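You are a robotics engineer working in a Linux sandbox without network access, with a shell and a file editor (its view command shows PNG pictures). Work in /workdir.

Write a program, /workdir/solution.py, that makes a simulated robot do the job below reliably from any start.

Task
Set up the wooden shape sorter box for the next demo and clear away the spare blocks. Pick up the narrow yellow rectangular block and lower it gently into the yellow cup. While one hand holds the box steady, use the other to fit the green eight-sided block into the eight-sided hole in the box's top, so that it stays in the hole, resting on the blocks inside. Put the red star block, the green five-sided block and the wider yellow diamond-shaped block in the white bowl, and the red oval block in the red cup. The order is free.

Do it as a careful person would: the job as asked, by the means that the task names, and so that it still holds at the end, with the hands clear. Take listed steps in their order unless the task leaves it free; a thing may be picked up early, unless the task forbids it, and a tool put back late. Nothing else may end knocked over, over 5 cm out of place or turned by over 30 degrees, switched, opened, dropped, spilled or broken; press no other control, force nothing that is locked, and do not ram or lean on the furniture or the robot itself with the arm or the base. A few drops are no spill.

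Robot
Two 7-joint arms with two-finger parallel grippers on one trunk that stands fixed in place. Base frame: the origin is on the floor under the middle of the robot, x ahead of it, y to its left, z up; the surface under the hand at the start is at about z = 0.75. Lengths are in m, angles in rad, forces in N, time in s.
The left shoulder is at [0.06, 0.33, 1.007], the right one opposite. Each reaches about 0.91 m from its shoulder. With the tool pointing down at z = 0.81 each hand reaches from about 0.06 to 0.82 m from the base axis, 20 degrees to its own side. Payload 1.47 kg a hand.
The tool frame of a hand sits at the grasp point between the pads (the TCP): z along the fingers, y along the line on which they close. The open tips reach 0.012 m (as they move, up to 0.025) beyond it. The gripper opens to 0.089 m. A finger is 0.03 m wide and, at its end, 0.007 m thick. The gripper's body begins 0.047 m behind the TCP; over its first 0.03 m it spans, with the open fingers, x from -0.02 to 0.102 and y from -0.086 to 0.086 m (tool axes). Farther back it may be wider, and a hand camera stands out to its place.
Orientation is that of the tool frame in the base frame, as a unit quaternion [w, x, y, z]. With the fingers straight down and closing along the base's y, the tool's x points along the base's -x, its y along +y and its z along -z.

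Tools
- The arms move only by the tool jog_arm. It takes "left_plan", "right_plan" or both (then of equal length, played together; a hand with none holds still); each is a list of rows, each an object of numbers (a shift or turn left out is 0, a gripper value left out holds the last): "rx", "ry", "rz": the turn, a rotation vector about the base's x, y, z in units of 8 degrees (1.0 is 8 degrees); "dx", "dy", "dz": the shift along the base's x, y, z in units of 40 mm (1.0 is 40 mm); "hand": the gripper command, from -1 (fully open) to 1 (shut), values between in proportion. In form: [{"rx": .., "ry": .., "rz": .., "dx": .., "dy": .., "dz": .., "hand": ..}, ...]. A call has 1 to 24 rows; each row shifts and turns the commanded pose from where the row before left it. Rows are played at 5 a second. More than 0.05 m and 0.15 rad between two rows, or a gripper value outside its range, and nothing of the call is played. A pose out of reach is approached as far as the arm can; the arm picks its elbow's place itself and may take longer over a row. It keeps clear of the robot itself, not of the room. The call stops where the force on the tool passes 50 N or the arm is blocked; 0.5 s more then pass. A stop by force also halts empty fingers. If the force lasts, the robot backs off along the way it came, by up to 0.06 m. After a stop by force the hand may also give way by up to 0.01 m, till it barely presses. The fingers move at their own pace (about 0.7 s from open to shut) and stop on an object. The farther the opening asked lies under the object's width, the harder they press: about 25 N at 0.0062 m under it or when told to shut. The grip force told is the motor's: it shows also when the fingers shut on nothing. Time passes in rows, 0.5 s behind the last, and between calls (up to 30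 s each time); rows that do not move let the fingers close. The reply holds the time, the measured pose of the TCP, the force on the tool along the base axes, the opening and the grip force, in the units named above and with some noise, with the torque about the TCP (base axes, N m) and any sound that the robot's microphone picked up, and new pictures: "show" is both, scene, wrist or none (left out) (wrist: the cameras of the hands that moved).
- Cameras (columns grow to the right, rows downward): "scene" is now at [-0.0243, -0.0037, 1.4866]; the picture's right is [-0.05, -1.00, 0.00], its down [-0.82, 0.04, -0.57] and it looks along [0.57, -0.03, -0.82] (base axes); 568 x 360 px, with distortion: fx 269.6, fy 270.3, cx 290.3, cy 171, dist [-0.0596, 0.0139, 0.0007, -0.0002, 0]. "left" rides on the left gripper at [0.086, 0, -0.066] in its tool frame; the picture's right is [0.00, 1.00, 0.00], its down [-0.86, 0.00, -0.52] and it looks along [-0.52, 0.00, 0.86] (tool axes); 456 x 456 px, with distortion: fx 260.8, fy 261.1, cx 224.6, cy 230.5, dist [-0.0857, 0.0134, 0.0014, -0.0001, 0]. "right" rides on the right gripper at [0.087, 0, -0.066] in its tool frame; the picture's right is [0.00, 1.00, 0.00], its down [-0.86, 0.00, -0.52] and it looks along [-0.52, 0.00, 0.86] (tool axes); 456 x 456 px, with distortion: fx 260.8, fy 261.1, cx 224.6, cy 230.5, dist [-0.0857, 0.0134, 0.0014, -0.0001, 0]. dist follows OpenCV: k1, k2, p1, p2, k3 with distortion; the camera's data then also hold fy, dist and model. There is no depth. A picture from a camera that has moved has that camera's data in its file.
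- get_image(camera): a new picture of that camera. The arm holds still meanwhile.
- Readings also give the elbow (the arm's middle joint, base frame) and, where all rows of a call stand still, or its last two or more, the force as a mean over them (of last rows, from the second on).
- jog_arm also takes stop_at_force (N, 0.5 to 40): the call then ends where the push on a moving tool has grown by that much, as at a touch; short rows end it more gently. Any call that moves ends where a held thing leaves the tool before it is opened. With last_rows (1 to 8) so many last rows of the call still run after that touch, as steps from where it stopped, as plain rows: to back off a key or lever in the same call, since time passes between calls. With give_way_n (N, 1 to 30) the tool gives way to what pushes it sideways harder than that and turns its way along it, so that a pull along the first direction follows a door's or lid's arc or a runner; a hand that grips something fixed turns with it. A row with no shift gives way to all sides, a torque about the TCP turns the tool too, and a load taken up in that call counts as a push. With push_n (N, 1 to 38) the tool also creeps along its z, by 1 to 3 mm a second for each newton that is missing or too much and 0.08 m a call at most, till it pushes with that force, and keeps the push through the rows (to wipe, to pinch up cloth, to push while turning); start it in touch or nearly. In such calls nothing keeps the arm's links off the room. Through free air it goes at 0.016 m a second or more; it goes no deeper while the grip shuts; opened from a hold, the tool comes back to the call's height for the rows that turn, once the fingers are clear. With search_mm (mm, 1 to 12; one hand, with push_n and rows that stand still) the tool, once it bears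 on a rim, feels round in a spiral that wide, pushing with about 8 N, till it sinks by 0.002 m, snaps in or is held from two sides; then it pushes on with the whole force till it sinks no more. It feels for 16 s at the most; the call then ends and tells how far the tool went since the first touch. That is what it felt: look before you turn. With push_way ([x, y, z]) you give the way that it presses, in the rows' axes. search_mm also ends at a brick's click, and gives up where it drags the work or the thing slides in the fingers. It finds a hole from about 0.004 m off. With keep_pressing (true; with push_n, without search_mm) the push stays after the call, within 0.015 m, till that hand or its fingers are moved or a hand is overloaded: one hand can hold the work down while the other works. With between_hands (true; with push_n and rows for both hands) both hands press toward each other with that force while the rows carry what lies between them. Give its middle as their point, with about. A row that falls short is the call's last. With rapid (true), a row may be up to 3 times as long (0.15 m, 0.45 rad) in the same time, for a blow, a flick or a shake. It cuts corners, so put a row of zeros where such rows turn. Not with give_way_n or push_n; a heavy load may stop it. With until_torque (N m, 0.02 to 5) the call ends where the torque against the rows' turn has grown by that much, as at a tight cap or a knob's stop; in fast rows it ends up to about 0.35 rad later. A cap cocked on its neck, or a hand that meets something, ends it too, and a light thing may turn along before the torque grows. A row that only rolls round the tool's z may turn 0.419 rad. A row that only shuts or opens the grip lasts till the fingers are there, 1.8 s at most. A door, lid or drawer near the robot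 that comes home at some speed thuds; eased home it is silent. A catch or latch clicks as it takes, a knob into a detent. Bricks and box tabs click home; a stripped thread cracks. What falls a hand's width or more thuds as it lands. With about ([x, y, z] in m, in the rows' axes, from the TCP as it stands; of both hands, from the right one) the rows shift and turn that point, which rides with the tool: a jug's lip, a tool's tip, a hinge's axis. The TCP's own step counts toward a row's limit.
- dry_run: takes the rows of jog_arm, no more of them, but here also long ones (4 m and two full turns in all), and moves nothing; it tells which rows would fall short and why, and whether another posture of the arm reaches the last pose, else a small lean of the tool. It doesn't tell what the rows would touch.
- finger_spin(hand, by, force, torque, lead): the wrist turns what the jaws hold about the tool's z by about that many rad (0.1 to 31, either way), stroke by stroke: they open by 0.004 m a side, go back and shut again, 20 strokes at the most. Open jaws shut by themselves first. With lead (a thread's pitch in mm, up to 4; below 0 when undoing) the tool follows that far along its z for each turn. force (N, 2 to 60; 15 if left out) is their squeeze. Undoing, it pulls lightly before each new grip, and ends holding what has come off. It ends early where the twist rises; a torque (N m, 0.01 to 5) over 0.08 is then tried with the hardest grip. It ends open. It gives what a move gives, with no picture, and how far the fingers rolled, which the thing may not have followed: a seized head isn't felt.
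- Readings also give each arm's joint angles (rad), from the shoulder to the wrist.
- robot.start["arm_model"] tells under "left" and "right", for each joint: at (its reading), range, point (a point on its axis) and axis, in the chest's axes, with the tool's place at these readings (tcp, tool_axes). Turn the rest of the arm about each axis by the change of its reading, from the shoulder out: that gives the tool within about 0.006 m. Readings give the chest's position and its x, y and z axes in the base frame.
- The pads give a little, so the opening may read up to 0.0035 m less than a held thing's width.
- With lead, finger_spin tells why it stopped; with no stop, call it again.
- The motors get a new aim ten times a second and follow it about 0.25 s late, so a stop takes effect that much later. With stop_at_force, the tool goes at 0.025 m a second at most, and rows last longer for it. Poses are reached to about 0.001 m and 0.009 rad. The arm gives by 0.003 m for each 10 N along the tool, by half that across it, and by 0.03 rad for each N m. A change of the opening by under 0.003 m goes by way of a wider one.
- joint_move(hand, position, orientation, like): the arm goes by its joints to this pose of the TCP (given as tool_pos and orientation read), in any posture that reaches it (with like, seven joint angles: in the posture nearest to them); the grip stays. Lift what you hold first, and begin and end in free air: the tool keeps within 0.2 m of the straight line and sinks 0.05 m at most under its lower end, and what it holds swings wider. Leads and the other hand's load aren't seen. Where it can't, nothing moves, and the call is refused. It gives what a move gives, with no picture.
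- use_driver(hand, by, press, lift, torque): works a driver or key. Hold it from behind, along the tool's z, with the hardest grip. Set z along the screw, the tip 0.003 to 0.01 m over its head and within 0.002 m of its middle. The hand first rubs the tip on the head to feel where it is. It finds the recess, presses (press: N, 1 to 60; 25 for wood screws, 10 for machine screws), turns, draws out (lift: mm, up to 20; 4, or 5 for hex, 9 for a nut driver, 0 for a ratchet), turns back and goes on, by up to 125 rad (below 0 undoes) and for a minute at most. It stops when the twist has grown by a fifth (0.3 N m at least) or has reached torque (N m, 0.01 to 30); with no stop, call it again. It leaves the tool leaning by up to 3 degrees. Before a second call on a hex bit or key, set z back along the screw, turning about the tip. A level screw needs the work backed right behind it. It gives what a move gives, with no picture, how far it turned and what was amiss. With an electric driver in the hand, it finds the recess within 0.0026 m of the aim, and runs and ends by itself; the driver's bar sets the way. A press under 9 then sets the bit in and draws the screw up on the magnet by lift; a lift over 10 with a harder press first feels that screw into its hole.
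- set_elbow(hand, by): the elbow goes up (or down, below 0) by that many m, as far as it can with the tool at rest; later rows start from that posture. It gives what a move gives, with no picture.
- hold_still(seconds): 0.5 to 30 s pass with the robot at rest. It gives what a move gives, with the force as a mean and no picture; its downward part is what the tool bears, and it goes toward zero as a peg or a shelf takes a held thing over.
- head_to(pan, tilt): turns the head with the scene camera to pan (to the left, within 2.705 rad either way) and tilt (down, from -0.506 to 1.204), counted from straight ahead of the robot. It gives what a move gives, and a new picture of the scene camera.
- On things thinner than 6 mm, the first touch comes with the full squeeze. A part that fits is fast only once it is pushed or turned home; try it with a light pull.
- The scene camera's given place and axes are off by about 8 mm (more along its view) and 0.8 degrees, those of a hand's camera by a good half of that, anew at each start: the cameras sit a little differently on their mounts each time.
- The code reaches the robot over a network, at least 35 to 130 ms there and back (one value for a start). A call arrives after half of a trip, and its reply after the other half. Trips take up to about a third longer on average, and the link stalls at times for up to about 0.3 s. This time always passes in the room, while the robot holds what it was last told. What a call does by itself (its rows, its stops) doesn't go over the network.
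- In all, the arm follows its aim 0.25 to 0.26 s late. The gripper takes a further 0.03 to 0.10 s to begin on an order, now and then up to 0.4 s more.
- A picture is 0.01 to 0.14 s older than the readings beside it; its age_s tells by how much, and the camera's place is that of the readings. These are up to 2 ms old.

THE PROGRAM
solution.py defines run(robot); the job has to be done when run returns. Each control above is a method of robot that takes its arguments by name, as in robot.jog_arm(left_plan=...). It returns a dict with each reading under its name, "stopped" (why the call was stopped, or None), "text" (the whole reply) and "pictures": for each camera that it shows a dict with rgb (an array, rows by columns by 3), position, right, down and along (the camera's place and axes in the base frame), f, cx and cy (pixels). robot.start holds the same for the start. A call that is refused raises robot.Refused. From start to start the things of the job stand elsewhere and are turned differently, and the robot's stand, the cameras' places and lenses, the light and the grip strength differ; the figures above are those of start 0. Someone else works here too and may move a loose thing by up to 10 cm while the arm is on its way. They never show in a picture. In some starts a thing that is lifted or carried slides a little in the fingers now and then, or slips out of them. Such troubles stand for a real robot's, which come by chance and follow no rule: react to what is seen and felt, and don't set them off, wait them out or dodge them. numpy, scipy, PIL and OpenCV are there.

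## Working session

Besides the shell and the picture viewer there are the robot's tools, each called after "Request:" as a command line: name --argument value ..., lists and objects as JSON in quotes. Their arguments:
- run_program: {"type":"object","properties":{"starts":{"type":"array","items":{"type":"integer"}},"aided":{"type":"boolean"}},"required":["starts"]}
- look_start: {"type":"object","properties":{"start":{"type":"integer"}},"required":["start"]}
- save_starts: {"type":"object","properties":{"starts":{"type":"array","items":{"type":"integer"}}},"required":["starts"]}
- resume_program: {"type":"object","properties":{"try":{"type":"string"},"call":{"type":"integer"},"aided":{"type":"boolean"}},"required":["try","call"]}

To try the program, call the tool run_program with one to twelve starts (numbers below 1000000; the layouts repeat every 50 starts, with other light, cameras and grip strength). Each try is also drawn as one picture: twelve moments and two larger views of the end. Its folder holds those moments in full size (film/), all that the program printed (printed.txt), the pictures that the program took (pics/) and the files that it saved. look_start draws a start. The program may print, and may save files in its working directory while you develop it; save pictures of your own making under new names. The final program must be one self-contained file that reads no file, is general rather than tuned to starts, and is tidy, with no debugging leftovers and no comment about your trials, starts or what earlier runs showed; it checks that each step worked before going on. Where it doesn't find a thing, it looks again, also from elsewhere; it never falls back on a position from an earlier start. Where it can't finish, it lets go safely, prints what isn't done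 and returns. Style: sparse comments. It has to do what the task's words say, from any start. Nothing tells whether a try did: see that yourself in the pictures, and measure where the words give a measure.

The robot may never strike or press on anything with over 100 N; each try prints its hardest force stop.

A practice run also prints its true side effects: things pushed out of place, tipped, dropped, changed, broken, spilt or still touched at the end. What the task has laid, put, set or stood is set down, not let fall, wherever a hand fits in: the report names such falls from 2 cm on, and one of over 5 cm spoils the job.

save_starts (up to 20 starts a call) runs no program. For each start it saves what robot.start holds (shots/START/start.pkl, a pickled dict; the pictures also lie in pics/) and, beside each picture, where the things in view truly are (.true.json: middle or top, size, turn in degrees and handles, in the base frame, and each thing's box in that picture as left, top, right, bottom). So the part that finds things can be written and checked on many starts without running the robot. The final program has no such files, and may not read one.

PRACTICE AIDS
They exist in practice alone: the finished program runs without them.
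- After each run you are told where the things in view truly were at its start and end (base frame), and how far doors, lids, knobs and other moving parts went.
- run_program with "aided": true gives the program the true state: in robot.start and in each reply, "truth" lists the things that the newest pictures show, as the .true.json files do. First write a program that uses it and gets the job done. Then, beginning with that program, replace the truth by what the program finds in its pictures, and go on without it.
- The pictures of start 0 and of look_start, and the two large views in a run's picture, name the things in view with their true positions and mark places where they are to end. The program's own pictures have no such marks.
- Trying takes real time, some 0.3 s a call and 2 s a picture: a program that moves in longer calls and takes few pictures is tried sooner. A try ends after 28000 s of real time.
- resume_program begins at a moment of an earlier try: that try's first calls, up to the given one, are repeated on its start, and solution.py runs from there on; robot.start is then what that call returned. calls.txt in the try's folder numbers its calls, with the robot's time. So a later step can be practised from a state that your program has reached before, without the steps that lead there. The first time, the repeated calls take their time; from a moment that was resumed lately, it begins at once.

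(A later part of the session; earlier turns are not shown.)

View /workdir/dev/dither_2042.png

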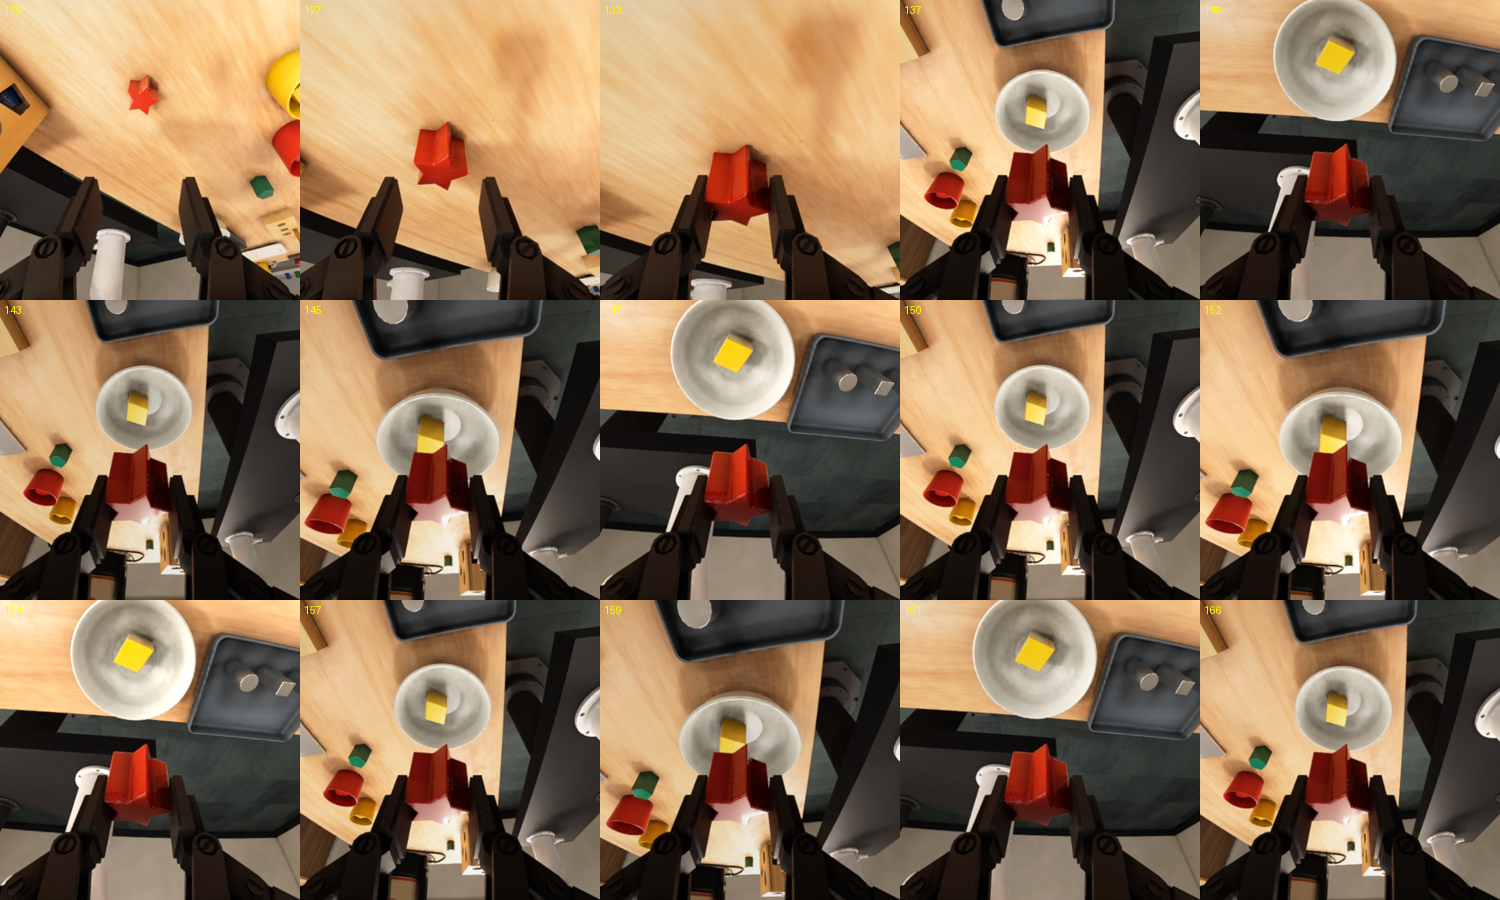

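```bash
cd /workdir && sed -n 1027,1262p solution.py
```

```text
class Planner:
    def __init__(self, world, hands):
        self.world, self.hands, self.known, self.detours = world, hands, {}, collections.Counter()

    def other(self, hand):
        return self.hands[hand is self.hands[0]]

    def crowding(self, hand, poses, opening, held=None, skip=None):
        local, margins = gripper_points(opening)
        own = np.ones(len(local), bool)
        if held:
            load = np.r_[held.corners, (held.corners + np.roll(held.corners, 1, 0)) / 2]
            local, margins = np.r_[local, load], np.r_[margins, np.zeros(len(load))]
            own = np.r_[own, np.zeros(len(load), bool)]
        points, joints = carry_to(poses, local), posture(hand.side, poses)[3]
        forearm = np.linspace(joints[1], joints[2], 8)
        over_table = (points[:, own, 2] - margins[own]).min(1) - TABLE
        cost = np.where(over_table < 0.001, np.inf, excess(over_table, 0.006, -0.006))
        for thing in self.world.obstacles():
            if forearm[..., 2].min() < thing.top + 0.08:
                room = thing.room(forearm).min(0)
                cost += np.where(room < 0.055, np.inf, 3 * excess(room, 0.08, -0.025))
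            near = ((points[..., 2] < thing.top + 0.022)
                    & (norm(points[..., :2] - thing.centre[:2]) < thing.shape.radius + 0.05))
            if thing.name == skip or not near.any():
                continue
            entered = (thing.beside(poses) < 0) & (thing.name not in GOALS)
            near &= own | ~entered[:, None]
            room = np.ones(near.shape)
            room[near] = thing.room(points[near], np.broadcast_to(entered[:, None], near.shape)[near])
            room = (room - margins).min(1)
            cost[room < np.where(entered, -0.004, 0.001)] = np.inf
            room -= 0.004 * (thing.name in self.world.stowed)
            cost += 3 * excess(room, 0.012, -0.012) + excess(room, 0.004, -0.003)
        return cost + near_gear(points[:, margins > 0])

    def costs(self, hand, poses, opening, held=None, skip=None):
        """The costs of coming straight down to poses; a hand is loath to give up its aim."""
        cost = np.maximum(strain(hand.side, poses), strain(hand.side, poses + 0.03 * RISE))
        able = cost < np.inf
        if able.any():
            cost[able] += self.crowding(hand, poses[able], opening, held, skip)
        cost += excess(norm((poses - PARKED[self.other(hand).side])[:, :2]), 0.22, -0.06)
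        for pose in hand.shunned:
            cost += 3 * np.exp(-(norm((poses - pose)[:, :3]) / 0.012) ** 2)
            cost += 3 * np.exp(-(apart(poses, pose) / 0.08) ** 2)
        return cost - 1.5 * (apart(poses, hand.aim) < 0.018)

    def spots(self, name, goal):
        """Places in a goal, or else on the table, for a block, each with a cost; and the yaws to try there."""
        yaws = np.arange(24) * np.pi / 12
        if goal is None:
            things = [thing for thing in self.world.obstacles() if thing.name != name]
            room = np.min([thing.beside(FREE_SPOTS) - 0.05 * (thing.name == "box") for thing in things], 0)
            home = GOALS[name] in VESSELS and self.world.things.get(GOALS[name])
            takers = [min(SHOULDER.values(), key=lambda at: norm(home.centre - at))] if home else SHOULDER.values()
            far = np.max([norm(FREE_SPOTS - at[:2]) for at in takers], 0)
            cost = excess(room, 0.1, -0.03) + excess(far, 0.58, 0.08)
            best = np.argsort(cost)[:24]
            return FREE_SPOTS[best], cost[best], yaws[::2]
        if goal.name == "box":
            return goal.to_base(at_height([HOLE], 0))[:, :2], np.zeros(1), bearing(goal.axes[:, 0]) + yaws[::3]
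        if goal.name != "bowl":
            offsets = np.r_[[[0, 0]], ring(8, 0.002), ring(12, 0.0045)]
            return goal.centre[:2] + offsets, excess(norm(offsets), 0, 0.006), yaws
        offsets = np.concatenate([ring(18, radius) for radius in (0.018, 0.025, 0.032, 0.04)])
        places, inside = goal.centre[:2] + offsets, self.world.contents("bowl")
        cost = ((norm(offsets) - (0.018 if len(inside) == 2 else 0.027)) / 0.012) ** 2
        if len(inside) == 1:
            cost += norm(places - inside[0].centre[:2]) / 0.006 - 7
        return places, cost, yaws

    def placements(self, grasp, held, goal):
        """Ways to set a held block down in a goal, or on the table if that is None; the cheapest come first."""
        places, place_costs, yaws = self.spots(held.name, goal)
        i, j = np.divmod(np.arange(len(places) * len(yaws)), len(yaws))
        centres, axes = at_height(places[i], 0), (about_z(yaws) @ grasp.rest)[j]
        corners = held.shape.corners @ np.swapaxes(axes, 1, 2) + centres[:, None]
        level = TABLE if goal is None else SEAT if goal.name == "box" else goal.floor(corners)
        centres[:, 2] = (level - corners[..., 2]).max(1)
        tools = axes @ held.axes.T
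        poses = poses_from(grasp.hand.side, centres - tools @ held.centre, tools)
        cost, clear = place_costs[i], 0.0
        if goal and goal.name == "box":
            if abs(grasp.rest[2, 2]) < 0.9:
                return
            tips = carry_to(poses, gripper_points(grasp.width)[0])[..., 2].min(1)
            lift = np.maximum(BOX_TOP + 0.0015 - tips, 0)
            poses[:, 2], centres[:, 2], clear = poses[:, 2] + lift, centres[:, 2] + lift, 0.012
            cost = cost + excess(lift, 0.012, 0.005)
        elif goal:
            cost = cost + excess(centres[:, 2] + corners[..., 2].min(1), goal.floor(goal.centre), 0.015)
        cost = cost + self.costs(grasp.hand, poses + clear * RISE, grasp.width + RELEASE_PLAY, held, held.name)
        for k in np.argsort(cost)[:np.isfinite(cost).sum()]:
            yield Plan(grasp.hand, poses[k], cost[k], Thing(held.name, centres[k], axes[k]), grasp.width)

    def grasp(self, block, goal):
        """The best grasp on a block, given where it has to go; it may be one for setting it aside first."""
        known = self.known.setdefault((block.name, len(self.world.stowed), *(goal.centre // 0.02)), {})

        def onward(grasp, goal):
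            key = (grasp.hand.side, goal is None, round(grasp.width, 3), *np.abs(grasp.held().axes[:, 2]).round(1),
                   *np.round([tool_axes(grasp.pose)[2, 0], grasp.rest[2, 2] ** 2], 2))
            if key not in known:
                plans = self.placements(grasp, grasp.held(), goal)
                fits = goal and goal.name == "box"
                plan = self.steadying(plans, holds[self.other(grasp.hand)]) if fits else next(plans, None)
                known[key] = plan.cost if plan else np.inf
            return known[key]

        holds = {hand: self.holds(hand, goal) for hand in self.hands if goal.name == "box"}
        grasps = [grasp for hand in self.hands for grasp in grasps_on(hand, block)]
        for hand in self.hands:
            own = [grasp for grasp in grasps if grasp.hand is hand]
            for width in {round(grasp.width, 3) for grasp in own}:
                alike = [grasp for grasp in own if round(grasp.width, 3) == width]
                costs = self.costs(hand, np.array([grasp.pose for grasp in alike]), width + GRASP_PLAY, skip=block.name)
                for grasp, cost in zip(alike, costs):
                    grasp.cost += cost
        standing = Thing.resting(block.name, block.centre)
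        later = [(onward(grasp, goal), grasp.cost) for hand in self.hands for grasp in grasps_on(hand, standing)]
        least, regrasp = min(later)[0], min(map(sum, later))
        if least == np.inf:
            return None
        best = None
        for grasp in sorted(grasps, key=lambda plan: plan.cost):
            if grasp.cost + least >= (best.cost if best else np.inf):
                break
            aside = regrasp + (3.5 if abs(grasp.rest[2, 2]) > 0.9 else 7.5) + 2 * self.detours[block.name]
            grasp.direct = onward(grasp, goal) < aside or onward(grasp, goal) < aside + onward(grasp, None)
            grasp.cost += onward(grasp, goal) if grasp.direct else aside + onward(grasp, None)
            best = cheapest([best, grasp])
        return best

    def holds(self, hand, box):
        mark, way, lean, flip = np.array(list(itertools.product(
            range(len(HOLDS)), np.arange(24) * np.pi / 12, (0.35, 0.55, 0.75, 0.95, 1.15), (0, np.pi)))).T
        axes = tool_axes(np.c_[np.zeros((len(way), 3)), way + flip, lean[:, None] * heading(way)])
        touch = box.to_base(at_height(HOLDS, box.shape.height / 2))[mark.astype(int)]
        poses = poses_from(hand.side, touch - fingers_edge(axes), axes)
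        # The wrist stays on its own side of the other arm.
        across, wrists = SHOULDER[self.other(hand).side], poses[:, :3] - HAND_LENGTH * axes[..., 2]
        beside = -hand.sign * np.cross(wrists - across, unit(box.centre - across))[:, 2]
        poses, costs = poses[beside > 0.08], (excess(lean, 0.55, 0.5) + excess(beside, 0.17, -0.06))[beside > 0.08]
        costs += self.costs(hand, poses + 0.012 * RISE, 0.0)
        return poses[costs < 6], costs[costs < 6]

    def steadying(self, fittings, holds):
        """The best of the ways to fit the octagon, with the hold on the box that goes best with it."""
        pairs, (poses, costs) = [], holds
        for fitting in fittings if len(poses) else []:
            fitter, hand = fitting.hand, self.other(fitting.hand)
            there = arm_balls(hand.side, poses, 0.0)
            room = np.min([room_between(there, arm_balls(fitter.side, fitting.pose + up * RISE, fitting.width))
                           for up in (0, FITTING_WAIT)], 0)
            total = np.where(room > 0.01, fitting.cost + costs + 5 * excess(room, 0.055, -0.04), np.inf)
            pairs.append(Plan(hand, poses[total.argmin()], total.min(), fitting=fitting))
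        return cheapest(pairs)

    def route(self, hand, goal):
        """A way to a goal, over all that stands near it or may have been moved there, and round the other arm."""
        other, routes = self.other(hand), []
        other_arm = arm_balls(other.side, other.pose, other.opening)
        local = np.r_[gripper_points(hand.opening)[0], hand.held.corners if hand.held else np.zeros((0, 3))]
        middle, aside = (hand.pose + goal) / 2, np.array([0, 0.14 * hand.sign, 0, 0, 0, 0])
        drawn_back = np.r_[min(middle[0], 0.42), np.clip(middle[1], -0.3, 0.25), middle[2:]]
        for via in ([], [drawn_back], [goal + aside], [hand.pose + aside]):
            swept = carry_to(waypoints([hand.pose, *via, goal], 0.04) * (1 - RISE), local)
            tops = [thing.top for thing in self.world.obstacles() if thing.beside(swept[:, ::5]).min() < 0.1]
            tops.append(TABLE + 0.062 if "box" in self.world.things else BOX_TOP + 0.04)
            lowest = max(tops) + 0.025 - swept[..., 2].min()
            for height in np.maximum(sorted((hand.pose[2], goal[2]), reverse=True), lowest):
                route = [within_reach(hand.side, np.r_[pose[:2], height, pose[3:]]) for pose in (hand.pose, *via, goal)]
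                poses = waypoints([hand.pose, *route, goal], 0.03)
                room = room_between(arm_balls(hand.side, poses, hand.opening), other_arm)
                cost = 5 * excess(room, 0.055, -0.04).max() + near_gear(carry_to(poses, local)).max()
                if room.min() > min(0.005, room[0] - 0.002):
                    routes.append((cost + 0.3 * len(via) + 0.01 * len(routes), route + [goal]))
        if not routes:
            raise Setback("the other arm is in the way")
        return min(routes, key=lambda entry: entry[0])[1]


# ---------------------------------------------------------------- the job

LOOKOUTS = {"left": [(0.42, 0.22, 1.12, 0, 0.3, 0), (0.58, 0.08, 1.12, 0, 0.3, 0), (0.58, 0.08, 1.1, 0, 0.65, 0)],
            "right": [(0.42, -0.24, 1.12, 0, 0.3, 0), (0.6, -0.26, 1.12, 0, 0.3, 0), (0.58, -0.2, 1.1, 0, 0.65, 0)]}
MORE_LOOKOUTS = {"left": [(0.33, 0.05, 1.05, 0, 0.3, 0), (0.45, 0.36, 1.05, -0.5, 0.3, -0.1),
                          (0.7, 0.12, 1.05, -0.4, 0.45, -0.1), (0.52, 0.0, 1.03, 0, 0.4, 0)],
                 "right": [(0.33, -0.12, 1.03, 0.3, 0.3, 0), (0.45, -0.45, 1.03, 0, 0.3, 0),
                           (0.72, -0.38, 1.03, 0, 0.45, 0), (0.72, -0.1, 1.03, 0.3, 0.45, 0.1)]}
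FITTING_LOOKS = [(0.035, 0.014), (0.035,)]  # used in turn: close up, the hole's rim can pass for the block's edge
MOST_SETBACKS = 20


def lookout(hand, place, height=1.03):
    yaw = bearing(place[:2] - SHOULDER[hand.side][:2])
    return within_reach(hand.side, np.r_[place[:2] - 0.06 * heading(yaw), height, yaw, 0.3 * heading(yaw)])


class Job:
    def __init__(self, robot):
        self.robot, self.world = robot, World()
        self.hands = [Hand(robot, "left"), Hand(robot, "right")]
        self.planner = Planner(self.world, self.hands)
        self.troubles, self.setbacks, self.laid = (Setback, robot.Refused), 0, set()
        self.fitting_looks = itertools.cycle(FITTING_LOOKS)

    def run(self):
        for hand in self.hands:
            self.park(hand)
        views = [view for hand in self.hands for view in self.survey(hand)]
        for view in views:
            self.world.find_holders(view)
        for view in views:
            self.world.see(view)
        for name in list(GOALS) * 3:
            if name not in self.world.done and self.setbacks < MOST_SETBACKS:
                self.transfer(name)

    def finish(self):
        self.put_away()
        for hand in self.hands * 2:
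            try:
                self.park(hand)
            except self.troubles as trouble:
                print(f"The {hand.side} hand was not parked: {trouble}.")
        for name, goal in GOALS.items():
            if name not in self.world.done:
                print(f"Not done: the {name} block is not in the {goal}.")

    # -------------------------------------------------------- moving and looking

    def carrier(self):
        return next((hand for hand in self.hands if hand.held), None)
```

```bash
cd /workdir && sed -n 1440,1595p solution.py; cat build.sh
```

```text
        hand = grasp.hand
        hand.move([grasp.pose + 0.022 * RISE], 0.01)
        if hand.lower(grasp.pose, 5) and hand.pose[2] > grasp.pose[2] + 0.003:
            raise Setback("the fingers met something")
        hand.grip(0.0)
        if not -0.009 < hand.opening - grasp.width < 0.004:
            hand.grip(max(hand.opening, grasp.width) + GRASP_PLAY)
            raise Setback("the fingers did not close on it")
        hand.hold(self.world.things.pop(name))
        hand.grasp, self.world.held = grasp, name
        self.laid.discard(name)
        self.look(hand, grasp.block.centre[2])
        self.rise(hand, 0.06)

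    def let_go(self, hand, goal):
        block = hand.carried()
        hand.held = hand.grasp = self.world.held = None
        hand.loosen(LEAST_PLAY if goal in CUPS else RELEASE_PLAY + 0.001)
        if goal:
            self.world.stow(block, seen=False)
            self.laid.add(block.name)
        else:
            self.world.things[block.name] = Thing.resting(block.name, block.centre, block.axes)
            self.planner.detours[block.name] += 1

    def set_down(self, hand, goal):
        def make_plan():
            plan = next(self.planner.placements(hand.grasp, hand.held, goal and self.find(goal)), None)
            if not plan:
                hand.grasp.direct = False
                raise Setback("there is no room to set it down")
            return plan

        rim = SHAPES[goal].height if goal else 0.02
        plan = self.approach(make_plan, (0.15, rim + 0.018))
        hand.move([plan.pose + (rim + 0.004) * RISE], 0.01)
        inward = np.zeros(6)
        if goal:
            inward[:2] = 0.003 * unit(self.world.things[goal].centre - plan.block.centre)[:2]
        for attempt in range(3):
            pose = plan.pose + attempt * inward
            if not hand.lower(pose + 0.008 * RISE, 4 + attempt):
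                hand.lower(pose - 0.01 * RISE, 3, 0.0015)
            if hand.pose[2] < pose[2] + 0.008 + 0.002 * attempt:
                break
        else:
            raise Setback("it met something on the way down")
        self.let_go(hand, goal)
        if goal in CUPS:
            self.slip_out(hand, self.world.things[goal])
        self.rise(hand, rim + 0.02)
        if goal:
            self.world.review(self.look_into(goal, hand), goal)

    def slip_out(self, hand, cup):
        """Begins to lift the fingers; if the cup clings to them, sets it back and lets go a little higher."""
        for _ in range(3):
            start = hand.pose
            hand.move([start + 0.01 * RISE], 0.005)
            view = View(hand.snap(), hand.mount, hand.parts()[:8])
            if refine(view, cup).score > refine(view, cup.moved((hand.pose - start)[:3])).score:
                return
            hand.lower(start, 4)
            hand.grip(0.0)
            hand.move([start + 0.004 * RISE])
            hand.loosen(LEAST_PLAY)

    def fit(self, hand):
        helper = self.planner.other(hand)

        def fittings():
            plans = list(self.planner.placements(hand.grasp, hand.held, self.find("box")))
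            if not plans:
                hand.grasp.direct = False
                raise Setback("the hole can't be reached with this grasp")
            return plans

        def make_plan():
            nonlocal steadying
            steadying = self.planner.steadying(fittings(), self.planner.holds(helper, self.find("box")))
            if not steadying:
                hand.grasp.direct = False
                raise Setback("the hands have no room together")
            return steadying.fitting

        def look_again(fitting):
            self.look(hand)
            plan = "box" in self.world.things and min(fittings(), key=lambda each: apart(each.pose, fitting.pose))
            if not plan or apart(plan.pose, fitting.pose) > 0.012:
                raise Setback("the box or the block has moved")
            return plan

        steadying = None
        fitting = self.approach(make_plan, (FITTING_WAIT,))
        helper.grip(0.0)
        self.travel(helper, steadying.pose + 0.025 * RISE, 0.003)
        fitting = look_again(fitting)
        self.press(helper, steadying.pose)
        for height in next(self.fitting_looks):
            hand.move([fitting.pose + (BOX_TOP - fitting.block.bottom + height) * RISE], 0.01)
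            fitting = look_again(fitting)
        self.feel_in(hand, fitting)
        self.let_go(hand, "box")
        for _ in range(3):
            self.rise(hand, BOX_TOP + 0.07 - hand.pose[2])
            self.world.review(self.look(hand), "box")
            stuck = [block for block in self.world.contents("box") if block.bottom > SEAT + 0.006]
            if not stuck or self.push_home(hand, stuck[0]):
                break
        else:
            print("Not done: the octagon block is stuck above its seat.")
        self.rise(helper, 0.03)

    def feel_in(self, hand, fitting):
        """Lowers the octagon into its hole; where it touches the rim instead, it tries the next likeliest place."""
        offsets, rim = shifts_within(0.004, 0.0005)[:, 0], BOX_TOP - fitting.block.bottom
        chance = np.exp(-0.5 * (norm(offsets) / 0.0015) ** 2)
        for _ in range(12):
            pose = fitting.pose + np.r_[offsets[chance.argmax()], 0, 0, 0, 0]
            above = pose + (rim + 0.004) * RISE
            hand.move([hand.pose + (above - hand.pose) * RISE, above], 0.005)
            hand.lower(pose + (rim - 0.005) * RISE, 5, 0.001)
            if hand.pose[2] < pose[2] + rim - 0.002:
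                hand.lower(pose, 8, 0.002)
            if hand.pose[2] < pose[2] + 0.004:
                return
            chance *= 1 - np.exp(-(norm(offsets - (hand.pose - fitting.pose)[:2]) / 0.0015) ** 4)
        raise Setback("it did not go into the hole")

    def push_home(self, hand, block):
        """Presses lightly on a block that has stuck in its hole; tells whether it went all the way."""
        opening = hand.opening
        hand.grip(0.0)
        pose = np.r_[at_height(block.centre, SEAT + block.shape.height) - fingers_edge(hand.axes), hand.pose[3:]]
        hand.go([np.r_[pose[:2], hand.pose[2:]]])
        hand.lower(pose, 10, 0.003)
        home = hand.pose[2] < pose[2] + 0.003
        self.rise(hand, 0.03)
        hand.grip(opening)
        return home

    def press(self, hand, pose):
        if not hand.lower(pose - 0.008 * RISE, 4, 0.002) or abs(hand.pose[2] - pose[2]) > 0.008:
            raise Setback("the box's top was not where it was seen")
        hand.play([{"dz": 0.0}] * 6, push_n=10, push_way=[0, 0, -1], keep_pressing=True)
        if hand.support < 3:
            raise Setback("the hand found no hold on the box")


def run(robot):
    job = Job(robot)
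    try:
        job.run()
    except Exception as trouble:
        print(f"Stopped: {trouble}.")
    job.finish()
#!/bin/bash
# build.sh [dev [p_move p_drop]]
cd /workdir; cat src/[a-y]_*.py > solution.py
[ "$1" = dev ] && cat dev/harness.py >> solution.py
[ -n "$2" ] && { echo "_P_MOVE,_P_DROP=$2,$3" >> solution.py; cat dev/gremlin.py >> solution.py; }
python -m py_compile solution.py && rm -rf __pycache__ && wc -l solution.py
```

Request:
run_program --starts '[2043,2045,2046,2048,2049,2002,2008]'

```text
start 2043: the program ran to its end; ended at 382 s after 187 calls; force stops 0; side effects: none; picture: runs/034_start2043/film.png
truly, at the start (base frame, m): rectangle block middle [0.447, 0.12, 0.913], turned 8.0 degrees; cup yellow top [0.557, 0.14, 0.754], turned -99.0 degrees; shape sorter box middle [0.399, 0.137, 0.821], turned 24.0 degrees; octagon block middle [0.64, 0.225, 0.77], turned 76.0 degrees; octagon hole top [0.386, 0.097, 0.886], turned 24.0 degrees; star block middle [0.315, -0.058, 0.77], turned -70.0 degrees; bowl top [0.384, -0.347, 0.757], turned 120.0 degrees; pentagon block middle [0.559, -0.263, 0.77], turned -14.0 degrees; diamond block middle [0.405, -0.115, 0.77], turned 143.0 degrees; oval block middle [0.549, -0.165, 0.77], turned 23.0 degrees; cup red top [0.557, -0.397, 0.754], turned -129.0 degrees; clover block middle [0.391, 0.09, 0.839], turned 114.0 degrees; sliding lid middle [0.343, 0.113, 0.829], slid to -0.0 (shut 0.0, open 0.12); hexagon block middle [0.391, 0.09, 0.805], turned 24.0 degrees; trapezoid block middle [0.348, 0.16, 0.779], turned -156.0 degrees; parallelogram block middle [0.443, 0.11, 0.779], turned 28.0 degrees
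truly, at the end (base frame, m): rectangle block middle [0.556, 0.14, 0.774], turned -76.0 degrees; cup yellow top [0.557, 0.14, 0.754], turned -99.0 degrees; shape sorter box middle [0.399, 0.137, 0.821], turned 24.0 degrees; octagon block middle [0.386, 0.098, 0.876], turned 69.0 degrees; octagon hole top [0.386, 0.097, 0.886], turned 24.0 degrees; star block middle [0.356, -0.352, 0.781], turned -41.0 degrees; bowl top [0.372, -0.345, 0.757], turned 122.0 degrees; pentagon block middle [0.359, -0.316, 0.788], turned -13.0 degrees; diamond block middle [0.388, -0.342, 0.778], turned 115.0 degrees; oval block middle [0.557, -0.397, 0.774], turned 29.0 degrees; round peg middle [0.435, -0.506, 0.784], turned -90.0 degrees; square peg middle [0.435, -0.556, 0.784], turned -90.0 degrees; hexagonal peg middle [0.435, -0.606, 0.784], turned -90.0 degrees; sorting tray middle [0.4, -0.566, 0.762], turned -90.0 degrees; bowl middle [0.372, -0.345, 0.778], turned 122.0 degrees; nesting cup middle [0.557, -0.397, 0.781], turned -129.0 degrees
truly, parts that move: sliding lid slides from 0 (shut) to 120 (open) mm: -0 at the start, -0 to -0 on the way, -0 at the end; controller turret turns from 0 (shut) to -50 (open) degrees: 0 at the start, 0 to 0 on the way, 0 at the end

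start 2045: the program ran to its end; ended at 362 s after 185 calls; force stops 0; side effects: none; picture: runs/034_start2045/film.png
truly, at the start (base frame, m): rectangle block middle [0.655, 0.194, 0.913], turned 38.0 degrees; cup yellow top [0.736, -0.103, 0.754], turned 140.0 degrees; shape sorter box middle [0.605, 0.185, 0.821], turned 54.0 degrees; octagon block middle [0.38, 0.103, 0.77], turned -154.0 degrees; octagon hole top [0.614, 0.144, 0.886], turned 54.0 degrees; star block middle [0.517, 0.011, 0.77], turned -70.0 degrees; bowl top [0.679, -0.373, 0.757], turned -62.0 degrees; pentagon block middle [0.505, -0.086, 0.77], turned -167.0 degrees; diamond block middle [0.445, -0.192, 0.77], turned -133.0 degrees; oval block middle [0.417, 0.012, 0.77], turned 63.0 degrees; cup red top [0.746, -0.208, 0.754], turned -90.0 degrees; round power plug middle [0.668, 0.521, 0.771], turned -100.0 degrees; network plug middle [0.672, 0.497, 0.776], turned -100.0 degrees; controller turret middle [0.834, 0.492, 0.944], turned to 0.0 degrees (shut 0.0, open -50.0)
truly, at the end (base frame, m): rectangle block middle [0.737, -0.103, 0.774], turned 60.0 degrees; cup yellow top [0.736, -0.103, 0.754], turned 140.0 degrees; shape sorter box middle [0.605, 0.185, 0.821], turned 54.0 degrees; octagon block middle [0.614, 0.145, 0.876], turned 144.0 degrees; octagon hole top [0.614, 0.144, 0.886], turned 54.0 degrees; star block middle [0.693, -0.391, 0.782], turned -142.0 degrees; bowl top [0.684, -0.373, 0.757], turned -62.0 degrees; pentagon block middle [0.712, -0.362, 0.788], turned 122.0 degrees; diamond block middle [0.674, -0.36, 0.778], turned -161.0 degrees; oval block middle [0.746, -0.207, 0.774], turned 105.0 degrees; cup red top [0.746,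 -0.208, 0.754], turned -90.0 degrees; round peg middle [0.528, -0.54, 0.784], turned -90.0 degrees; square peg middle [0.528, -0.59, 0.784], turned -90.0 degrees; sorting tray middle [0.493, -0.6, 0.762], turned -90.0 degrees; hexagonal peg middle [0.528, -0.64, 0.784], turned -90.0 degrees
truly, parts that move: controller turret turns from 0 (shut) to -50 (open) degrees: 0 at the start, 0 to 0 on the way, 0 at the end; sliding lid slides from 0 (shut) to 120 (open) mm: -0 at the start, -0 to -0 on the way, -0 at the end

start 2046: the program ran to its end; ended at 398 s after 190 calls; force stops 0; side effects: none; picture: runs/034_start2046/film.png
truly, at the start (base frame, m): rectangle block middle [0.644, 0.152, 0.913], turned 83.0 degrees; shape sorter box middle [0.615, 0.11, 0.821], turned 99.0 degrees; octagon block middle [0.389, 0.165, 0.77], turned -48.0 degrees; octagon hole top [0.651, 0.087, 0.886], turned 99.0 degrees; star block middle [0.531, -0.068, 0.77], turned -118.0 degrees; bowl top [0.516, -0.332, 0.757], turned 123.0 degrees; pentagon block middle [0.623, -0.047, 0.77], turned -163.0 degrees; diamond block middle [0.372, -0.322, 0.77], turned 94.0 degrees; oval block middle [0.45, 0.117, 0.77], turned -167.0 degrees; cup red top [0.719, -0.28, 0.754], turned -46.0 degrees; triangle block middle [0.568, 0.139, 0.779], turned 133.0 degrees; bowl middle [0.516, -0.332, 0.778], turned 123.0 degrees; sliding lid middle [0.624, 0.05, 0.829], slid to -0.0 (shut 0.0, open 0.12); clover block middle [0.659, 0.09, 0.839], turned -171.0 degrees; trapezoid block middle [0.579, 0.066, 0.779], turned -81.0 degrees
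truly, at the end (base frame, m): rectangle block middle [0.76, 0.099, 0.774], turned 89.0 degrees; cup yellow top [0.757, 0.099, 0.754], turned -22.0 degrees; shape sorter box middle [0.615, 0.11, 0.821], turned 99.0 degrees; octagon block middle [0.65, 0.088, 0.876], turned -36.0 degrees; octagon hole top [0.651, 0.087, 0.886], turned 99.0 degrees; star block middle [0.504, -0.316, 0.781], turned 176.0 degrees; bowl top [0.51, -0.331, 0.757], turned 120.0 degrees; pentagon block middle [0.482, -0.339, 0.788], turned -78.0 degrees; diamond block middle [0.519, -0.344, 0.777], turned 7.0 degrees; oval block middle [0.717, -0.28, 0.774], turned 91.0 degrees; round peg middle [0.529, -0.49, 0.784], turned -90.0 degrees; square peg middle [0.529, -0.54, 0.784], turned -90.0 degrees; sorting tray middle [0.494, -0.55, 0.762], turned -90.0 degrees; hexagonal peg middle [0.529, -0.59, 0.784], turned -90.0 degrees; bowl middle [0.51, -0.331, 0.778], turned 120.0 degrees
truly, parts that move: sliding lid slides from 0 (shut) to 120 (open) mm: -0 at the start, -0 to -0 on the way, -0 at the end

start 2048: the program ran to its end; ended at 403 s after 209 calls; force stops 0; side effects: none; picture: runs/034_start2048/film.png
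truly, at the start (base frame, m): rectangle block middle [0.711, 0.086, 0.913], turned -11.0 degrees; cup yellow top [0.748, -0.053, 0.754], turned 120.0 degrees; shape sorter box middle [0.672, 0.118, 0.821], turned 5.0 degrees; octagon block middle [0.361, 0.117, 0.77], turned -157.0 degrees; octagon hole top [0.647, 0.084, 0.886], turned 5.0 degrees; star block middle [0.45, -0.066, 0.77], turned 60.0 degrees; bowl top [0.636, -0.292, 0.757], turned 138.0 degrees; pentagon block middle [0.348, -0.266, 0.77], turned 50.0 degrees; diamond block middle [0.397, -0.371, 0.77], turned 61.0 degrees; oval block middle [0.592, -0.007, 0.77], turned 110.0 degrees; cup red top [0.65, -0.461, 0.754], turned -58.0 degrees; sliding lid middle [0.611, 0.113, 0.829], slid to -0.0 (shut 0.0, open 0.12)
truly, at the end (base frame, m): rectangle block middle [0.75, -0.052, 0.774], turned 75.0 degrees; cup yellow top [0.748, -0.052, 0.754], turned 120.0 degrees; shape sorter box middle [0.672, 0.118, 0.821], turned 5.0 degrees; octagon block middle [0.647, 0.085, 0.876], turned 140.0 degrees; octagon hole top [0.647, 0.084, 0.886], turned 5.0 degrees; star block middle [0.649, -0.31, 0.781], turned 9.0 degrees; bowl top [0.632, -0.298, 0.757], turned 138.0 degrees; pentagon block middle [0.608, -0.316, 0.788], turned 72.0 degrees; diamond block middle [0.623, -0.284, 0.777], turned 8.0 degrees; oval block middle [0.649, -0.46, 0.774], turned -106.0 degrees; round peg middle [0.527, -0.59, 0.784], turned -90.0 degrees; square peg middle [0.527, -0.64, 0.784], turned -90.0 degrees; sorting tray middle [0.492, -0.65, 0.762], turned -90.0 degrees; hexagonal peg middle [0.527, -0.69, 0.784], turned -90.0 degrees
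truly, parts that move: sliding lid slides from 0 (shut) to 120 (open) mm: -0 at the start, -0 to -0 on the way, -0 at the end

start 2049: the program ran to its end; ended at 405 s after 203 calls; force stops 0; side effects: none; picture: runs/034_start2049/film.png
truly, at the start (base frame, m): rectangle block middle [0.538, 0.012, 0.913], turned -100.0 degrees; cup yellow top [0.399, 0.008, 0.754], turned -12.0 degrees; shape sorter box middle [0.569, 0.052, 0.821], turned -84.0 degrees; octagon block middle [0.393, 0.097, 0.77], turned -124.0 degrees; octagon hole top [0.535, 0.076, 0.886], turned -84.0 degrees; star block middle [0.522, -0.118, 0.77], turned 167.0 degrees; bowl top [0.488, -0.408, 0.757], turned -116.0 degrees; pentagon block middle [0.418, -0.125, 0.77], turned -154.0 degrees; diamond block middle [0.48, -0.22, 0.77], turned -114.0 degrees; oval block middle [0.35, -0.191, 0.77], turned -33.0 degrees; clover block middle [0.526, 0.074, 0.839], turned 6.0 degrees; sliding lid middle [0.563, 0.113, 0.829], slid to -0.0 (shut 0.0, open 0.12); hexagon block middle [0.526, 0.074, 0.805], turned -84.0 degrees; nesting cup middle [0.399, 0.008, 0.78], turned -12.0 degrees
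truly, at the end (base frame, m): rectangle block middle [0.399, 0.009, 0.774], turned -150.0 degrees; cup yellow top [0.4, 0.008, 0.754], turned -12.0 degrees; shape sorter box middle [0.569, 0.052, 0.821], turned -84.0 degrees; octagon block middle [0.535, 0.076, 0.876], turned -39.0 degrees; octagon hole top [0.535, 0.076, 0.886], turned -84.0 degrees; star block middle [0.485, -0.434, 0.782], turned -96.0 degrees; bowl top [0.486, -0.413, 0.757], turned -115.0 degrees; pentagon block middle [0.518, -0.415, 0.788], turned -127.0 degrees; diamond block middle [0.481, -0.396, 0.778], turned 168.0 degrees; oval block middle [0.651, -0.219, 0.774], turned -91.0 degrees; round peg middle [0.36, -0.59, 0.784], turned -90.0 degrees; square peg middle [0.36, -0.64, 0.784], turned -90.0 degrees; hexagonal peg middle [0.36, -0.69, 0.784], turned -90.0 degrees; sorting tray middle [0.325, -0.65, 0.762], turned -90.0 degrees; bowl middle [0.486, -0.413, 0.778], turned -115.0 degrees
truly, parts that move: sliding lid slides from 0 (shut) to 120 (open) mm: -0 at the start, -0 to -0 on the way, -0 at the end

start 2002: the program ran to its end; ended at 373 s after 187 calls; force stops 0; side effects: none; picture: runs/034_start2002/film.png
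truly, at the start (base frame, m): rectangle block middle [0.725, 0.238, 0.913], turned 110.0 degrees; cup yellow top [0.743, 0.013, 0.754], turned 173.0 degrees; shape sorter box middle [0.718, 0.188, 0.821], turned 126.0 degrees; octagon block middle [0.395, 0.308, 0.77], turned -111.0 degrees; octagon hole top [0.76, 0.184, 0.886], turned 126.0 degrees; star block middle [0.457, 0.009, 0.77], turned 105.0 degrees; bowl top [0.433, -0.37, 0.757], turned -12.0 degrees; pentagon block middle [0.575, -0.359, 0.77], turned 167.0 degrees; diamond block middle [0.341, -0.149, 0.77], turned 39.0 degrees; oval block middle [0.475, 0.192, 0.77], turned -66.0 degrees
truly, at the end (base frame, m): rectangle block middle [0.744, 0.012, 0.774], turned 92.0 degrees; cup yellow top [0.743, 0.012, 0.754], turned 172.0 degrees; shape sorter box middle [0.718, 0.188, 0.821], turned 126.0 degrees; octagon block middle [0.759, 0.184, 0.876], turned -147.0 degrees; octagon hole top [0.76, 0.184, 0.886], turned 126.0 degrees; star block middle [0.42, -0.348, 0.782], turned 31.0 degrees; bowl top [0.43, -0.369, 0.757], turned -10.0 degrees; pentagon block middle [0.406, -0.389, 0.788], turned 149.0 degrees; diamond block middle [0.442, -0.38, 0.778], turned 59.0 degrees; oval block middle [0.664, -0.324, 0.774], turned -90.0 degrees; round peg middle [0.485, -0.534, 0.784], turned -90.0 degrees; bowl middle [0.43, -0.369, 0.778], turned -10.0 degrees; square peg middle [0.485, -0.584, 0.784], turned -90.0 degrees; sorting tray middle [0.45, -0.594, 0.762], turned -90.0 degrees; hexagonal peg middle [0.485, -0.634, 0.784], turned -90.0 degrees
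truly, parts that move: sliding lid slides from 0 (shut) to 120 (open) mm: -0 at the start, -0 to -0 on the way, -0 at the end

start 2008: the program ran to its end; ended at 407 s after 207 calls; force stops 0; side effects: none; picture: runs/034_start2008/film.png
truly, at the start (base frame, m): rectangle block middle [0.758, 0.243, 0.913], turned 131.0 degrees; cup yellow top [0.797, 0.017, 0.754], turned -93.0 degrees; shape sorter box middle [0.77, 0.194, 0.821], turned 147.0 degrees; octagon block middle [0.407, 0.33, 0.77], turned 110.0 degrees; octagon hole top [0.811, 0.205, 0.886], turned 147.0 degrees; star block middle [0.462, 0.164, 0.77], turned -129.0 degrees; bowl top [0.522, -0.369, 0.757], turned 81.0 degrees; pentagon block middle [0.593, -0.003, 0.77], turned 131.0 degrees; diamond block middle [0.456, 0.033, 0.77], turned 162.0 degrees; oval block middle [0.651, -0.104, 0.77], turned -133.0 degrees; cup red top [0.713, -0.248, 0.754], turned 147.0 degrees
truly, at the end (base frame, m): rectangle block middle [0.8, 0.016, 0.774], turned 76.0 degrees; cup yellow top [0.798, 0.017, 0.754], turned -93.0 degrees; shape sorter box middle [0.77, 0.194, 0.821], turned 147.0 degrees; octagon block middle [0.81, 0.205, 0.876], turned 147.0 degrees; octagon hole top [0.811, 0.205, 0.886], turned 147.0 degrees; star block middle [0.551, -0.369, 0.782], turned -153.0 degrees; bowl top [0.527, -0.365, 0.757], turned 80.0 degrees; pentagon block middle [0.522, -0.336, 0.787], turned 130.0 degrees; diamond block middle [0.511, -0.369, 0.777], turned 134.0 degrees; oval block middle [0.712, -0.248, 0.774], turned -92.0 degrees; round peg middle [0.535, -0.518, 0.784], turned -90.0 degrees; square peg middle [0.535, -0.568, 0.784], turned -90.0 degrees;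 sorting tray middle [0.5, -0.578, 0.762], turned -90.0 degrees; hexagonal peg middle [0.535, -0.618, 0.784], turned -90.0 degrees; bowl middle [0.527, -0.365, 0.778], turned 80.0 degrees
truly, parts that move: sliding lid slides from 0 (shut) to 120 (open) mm: -0 at the start, -0 to -0 on the way, -0 at the end; controller turret turns from 0 (shut) to -50 (open) degrees: 0 at the start, 0 to 0 on the way, 0 at the end
```

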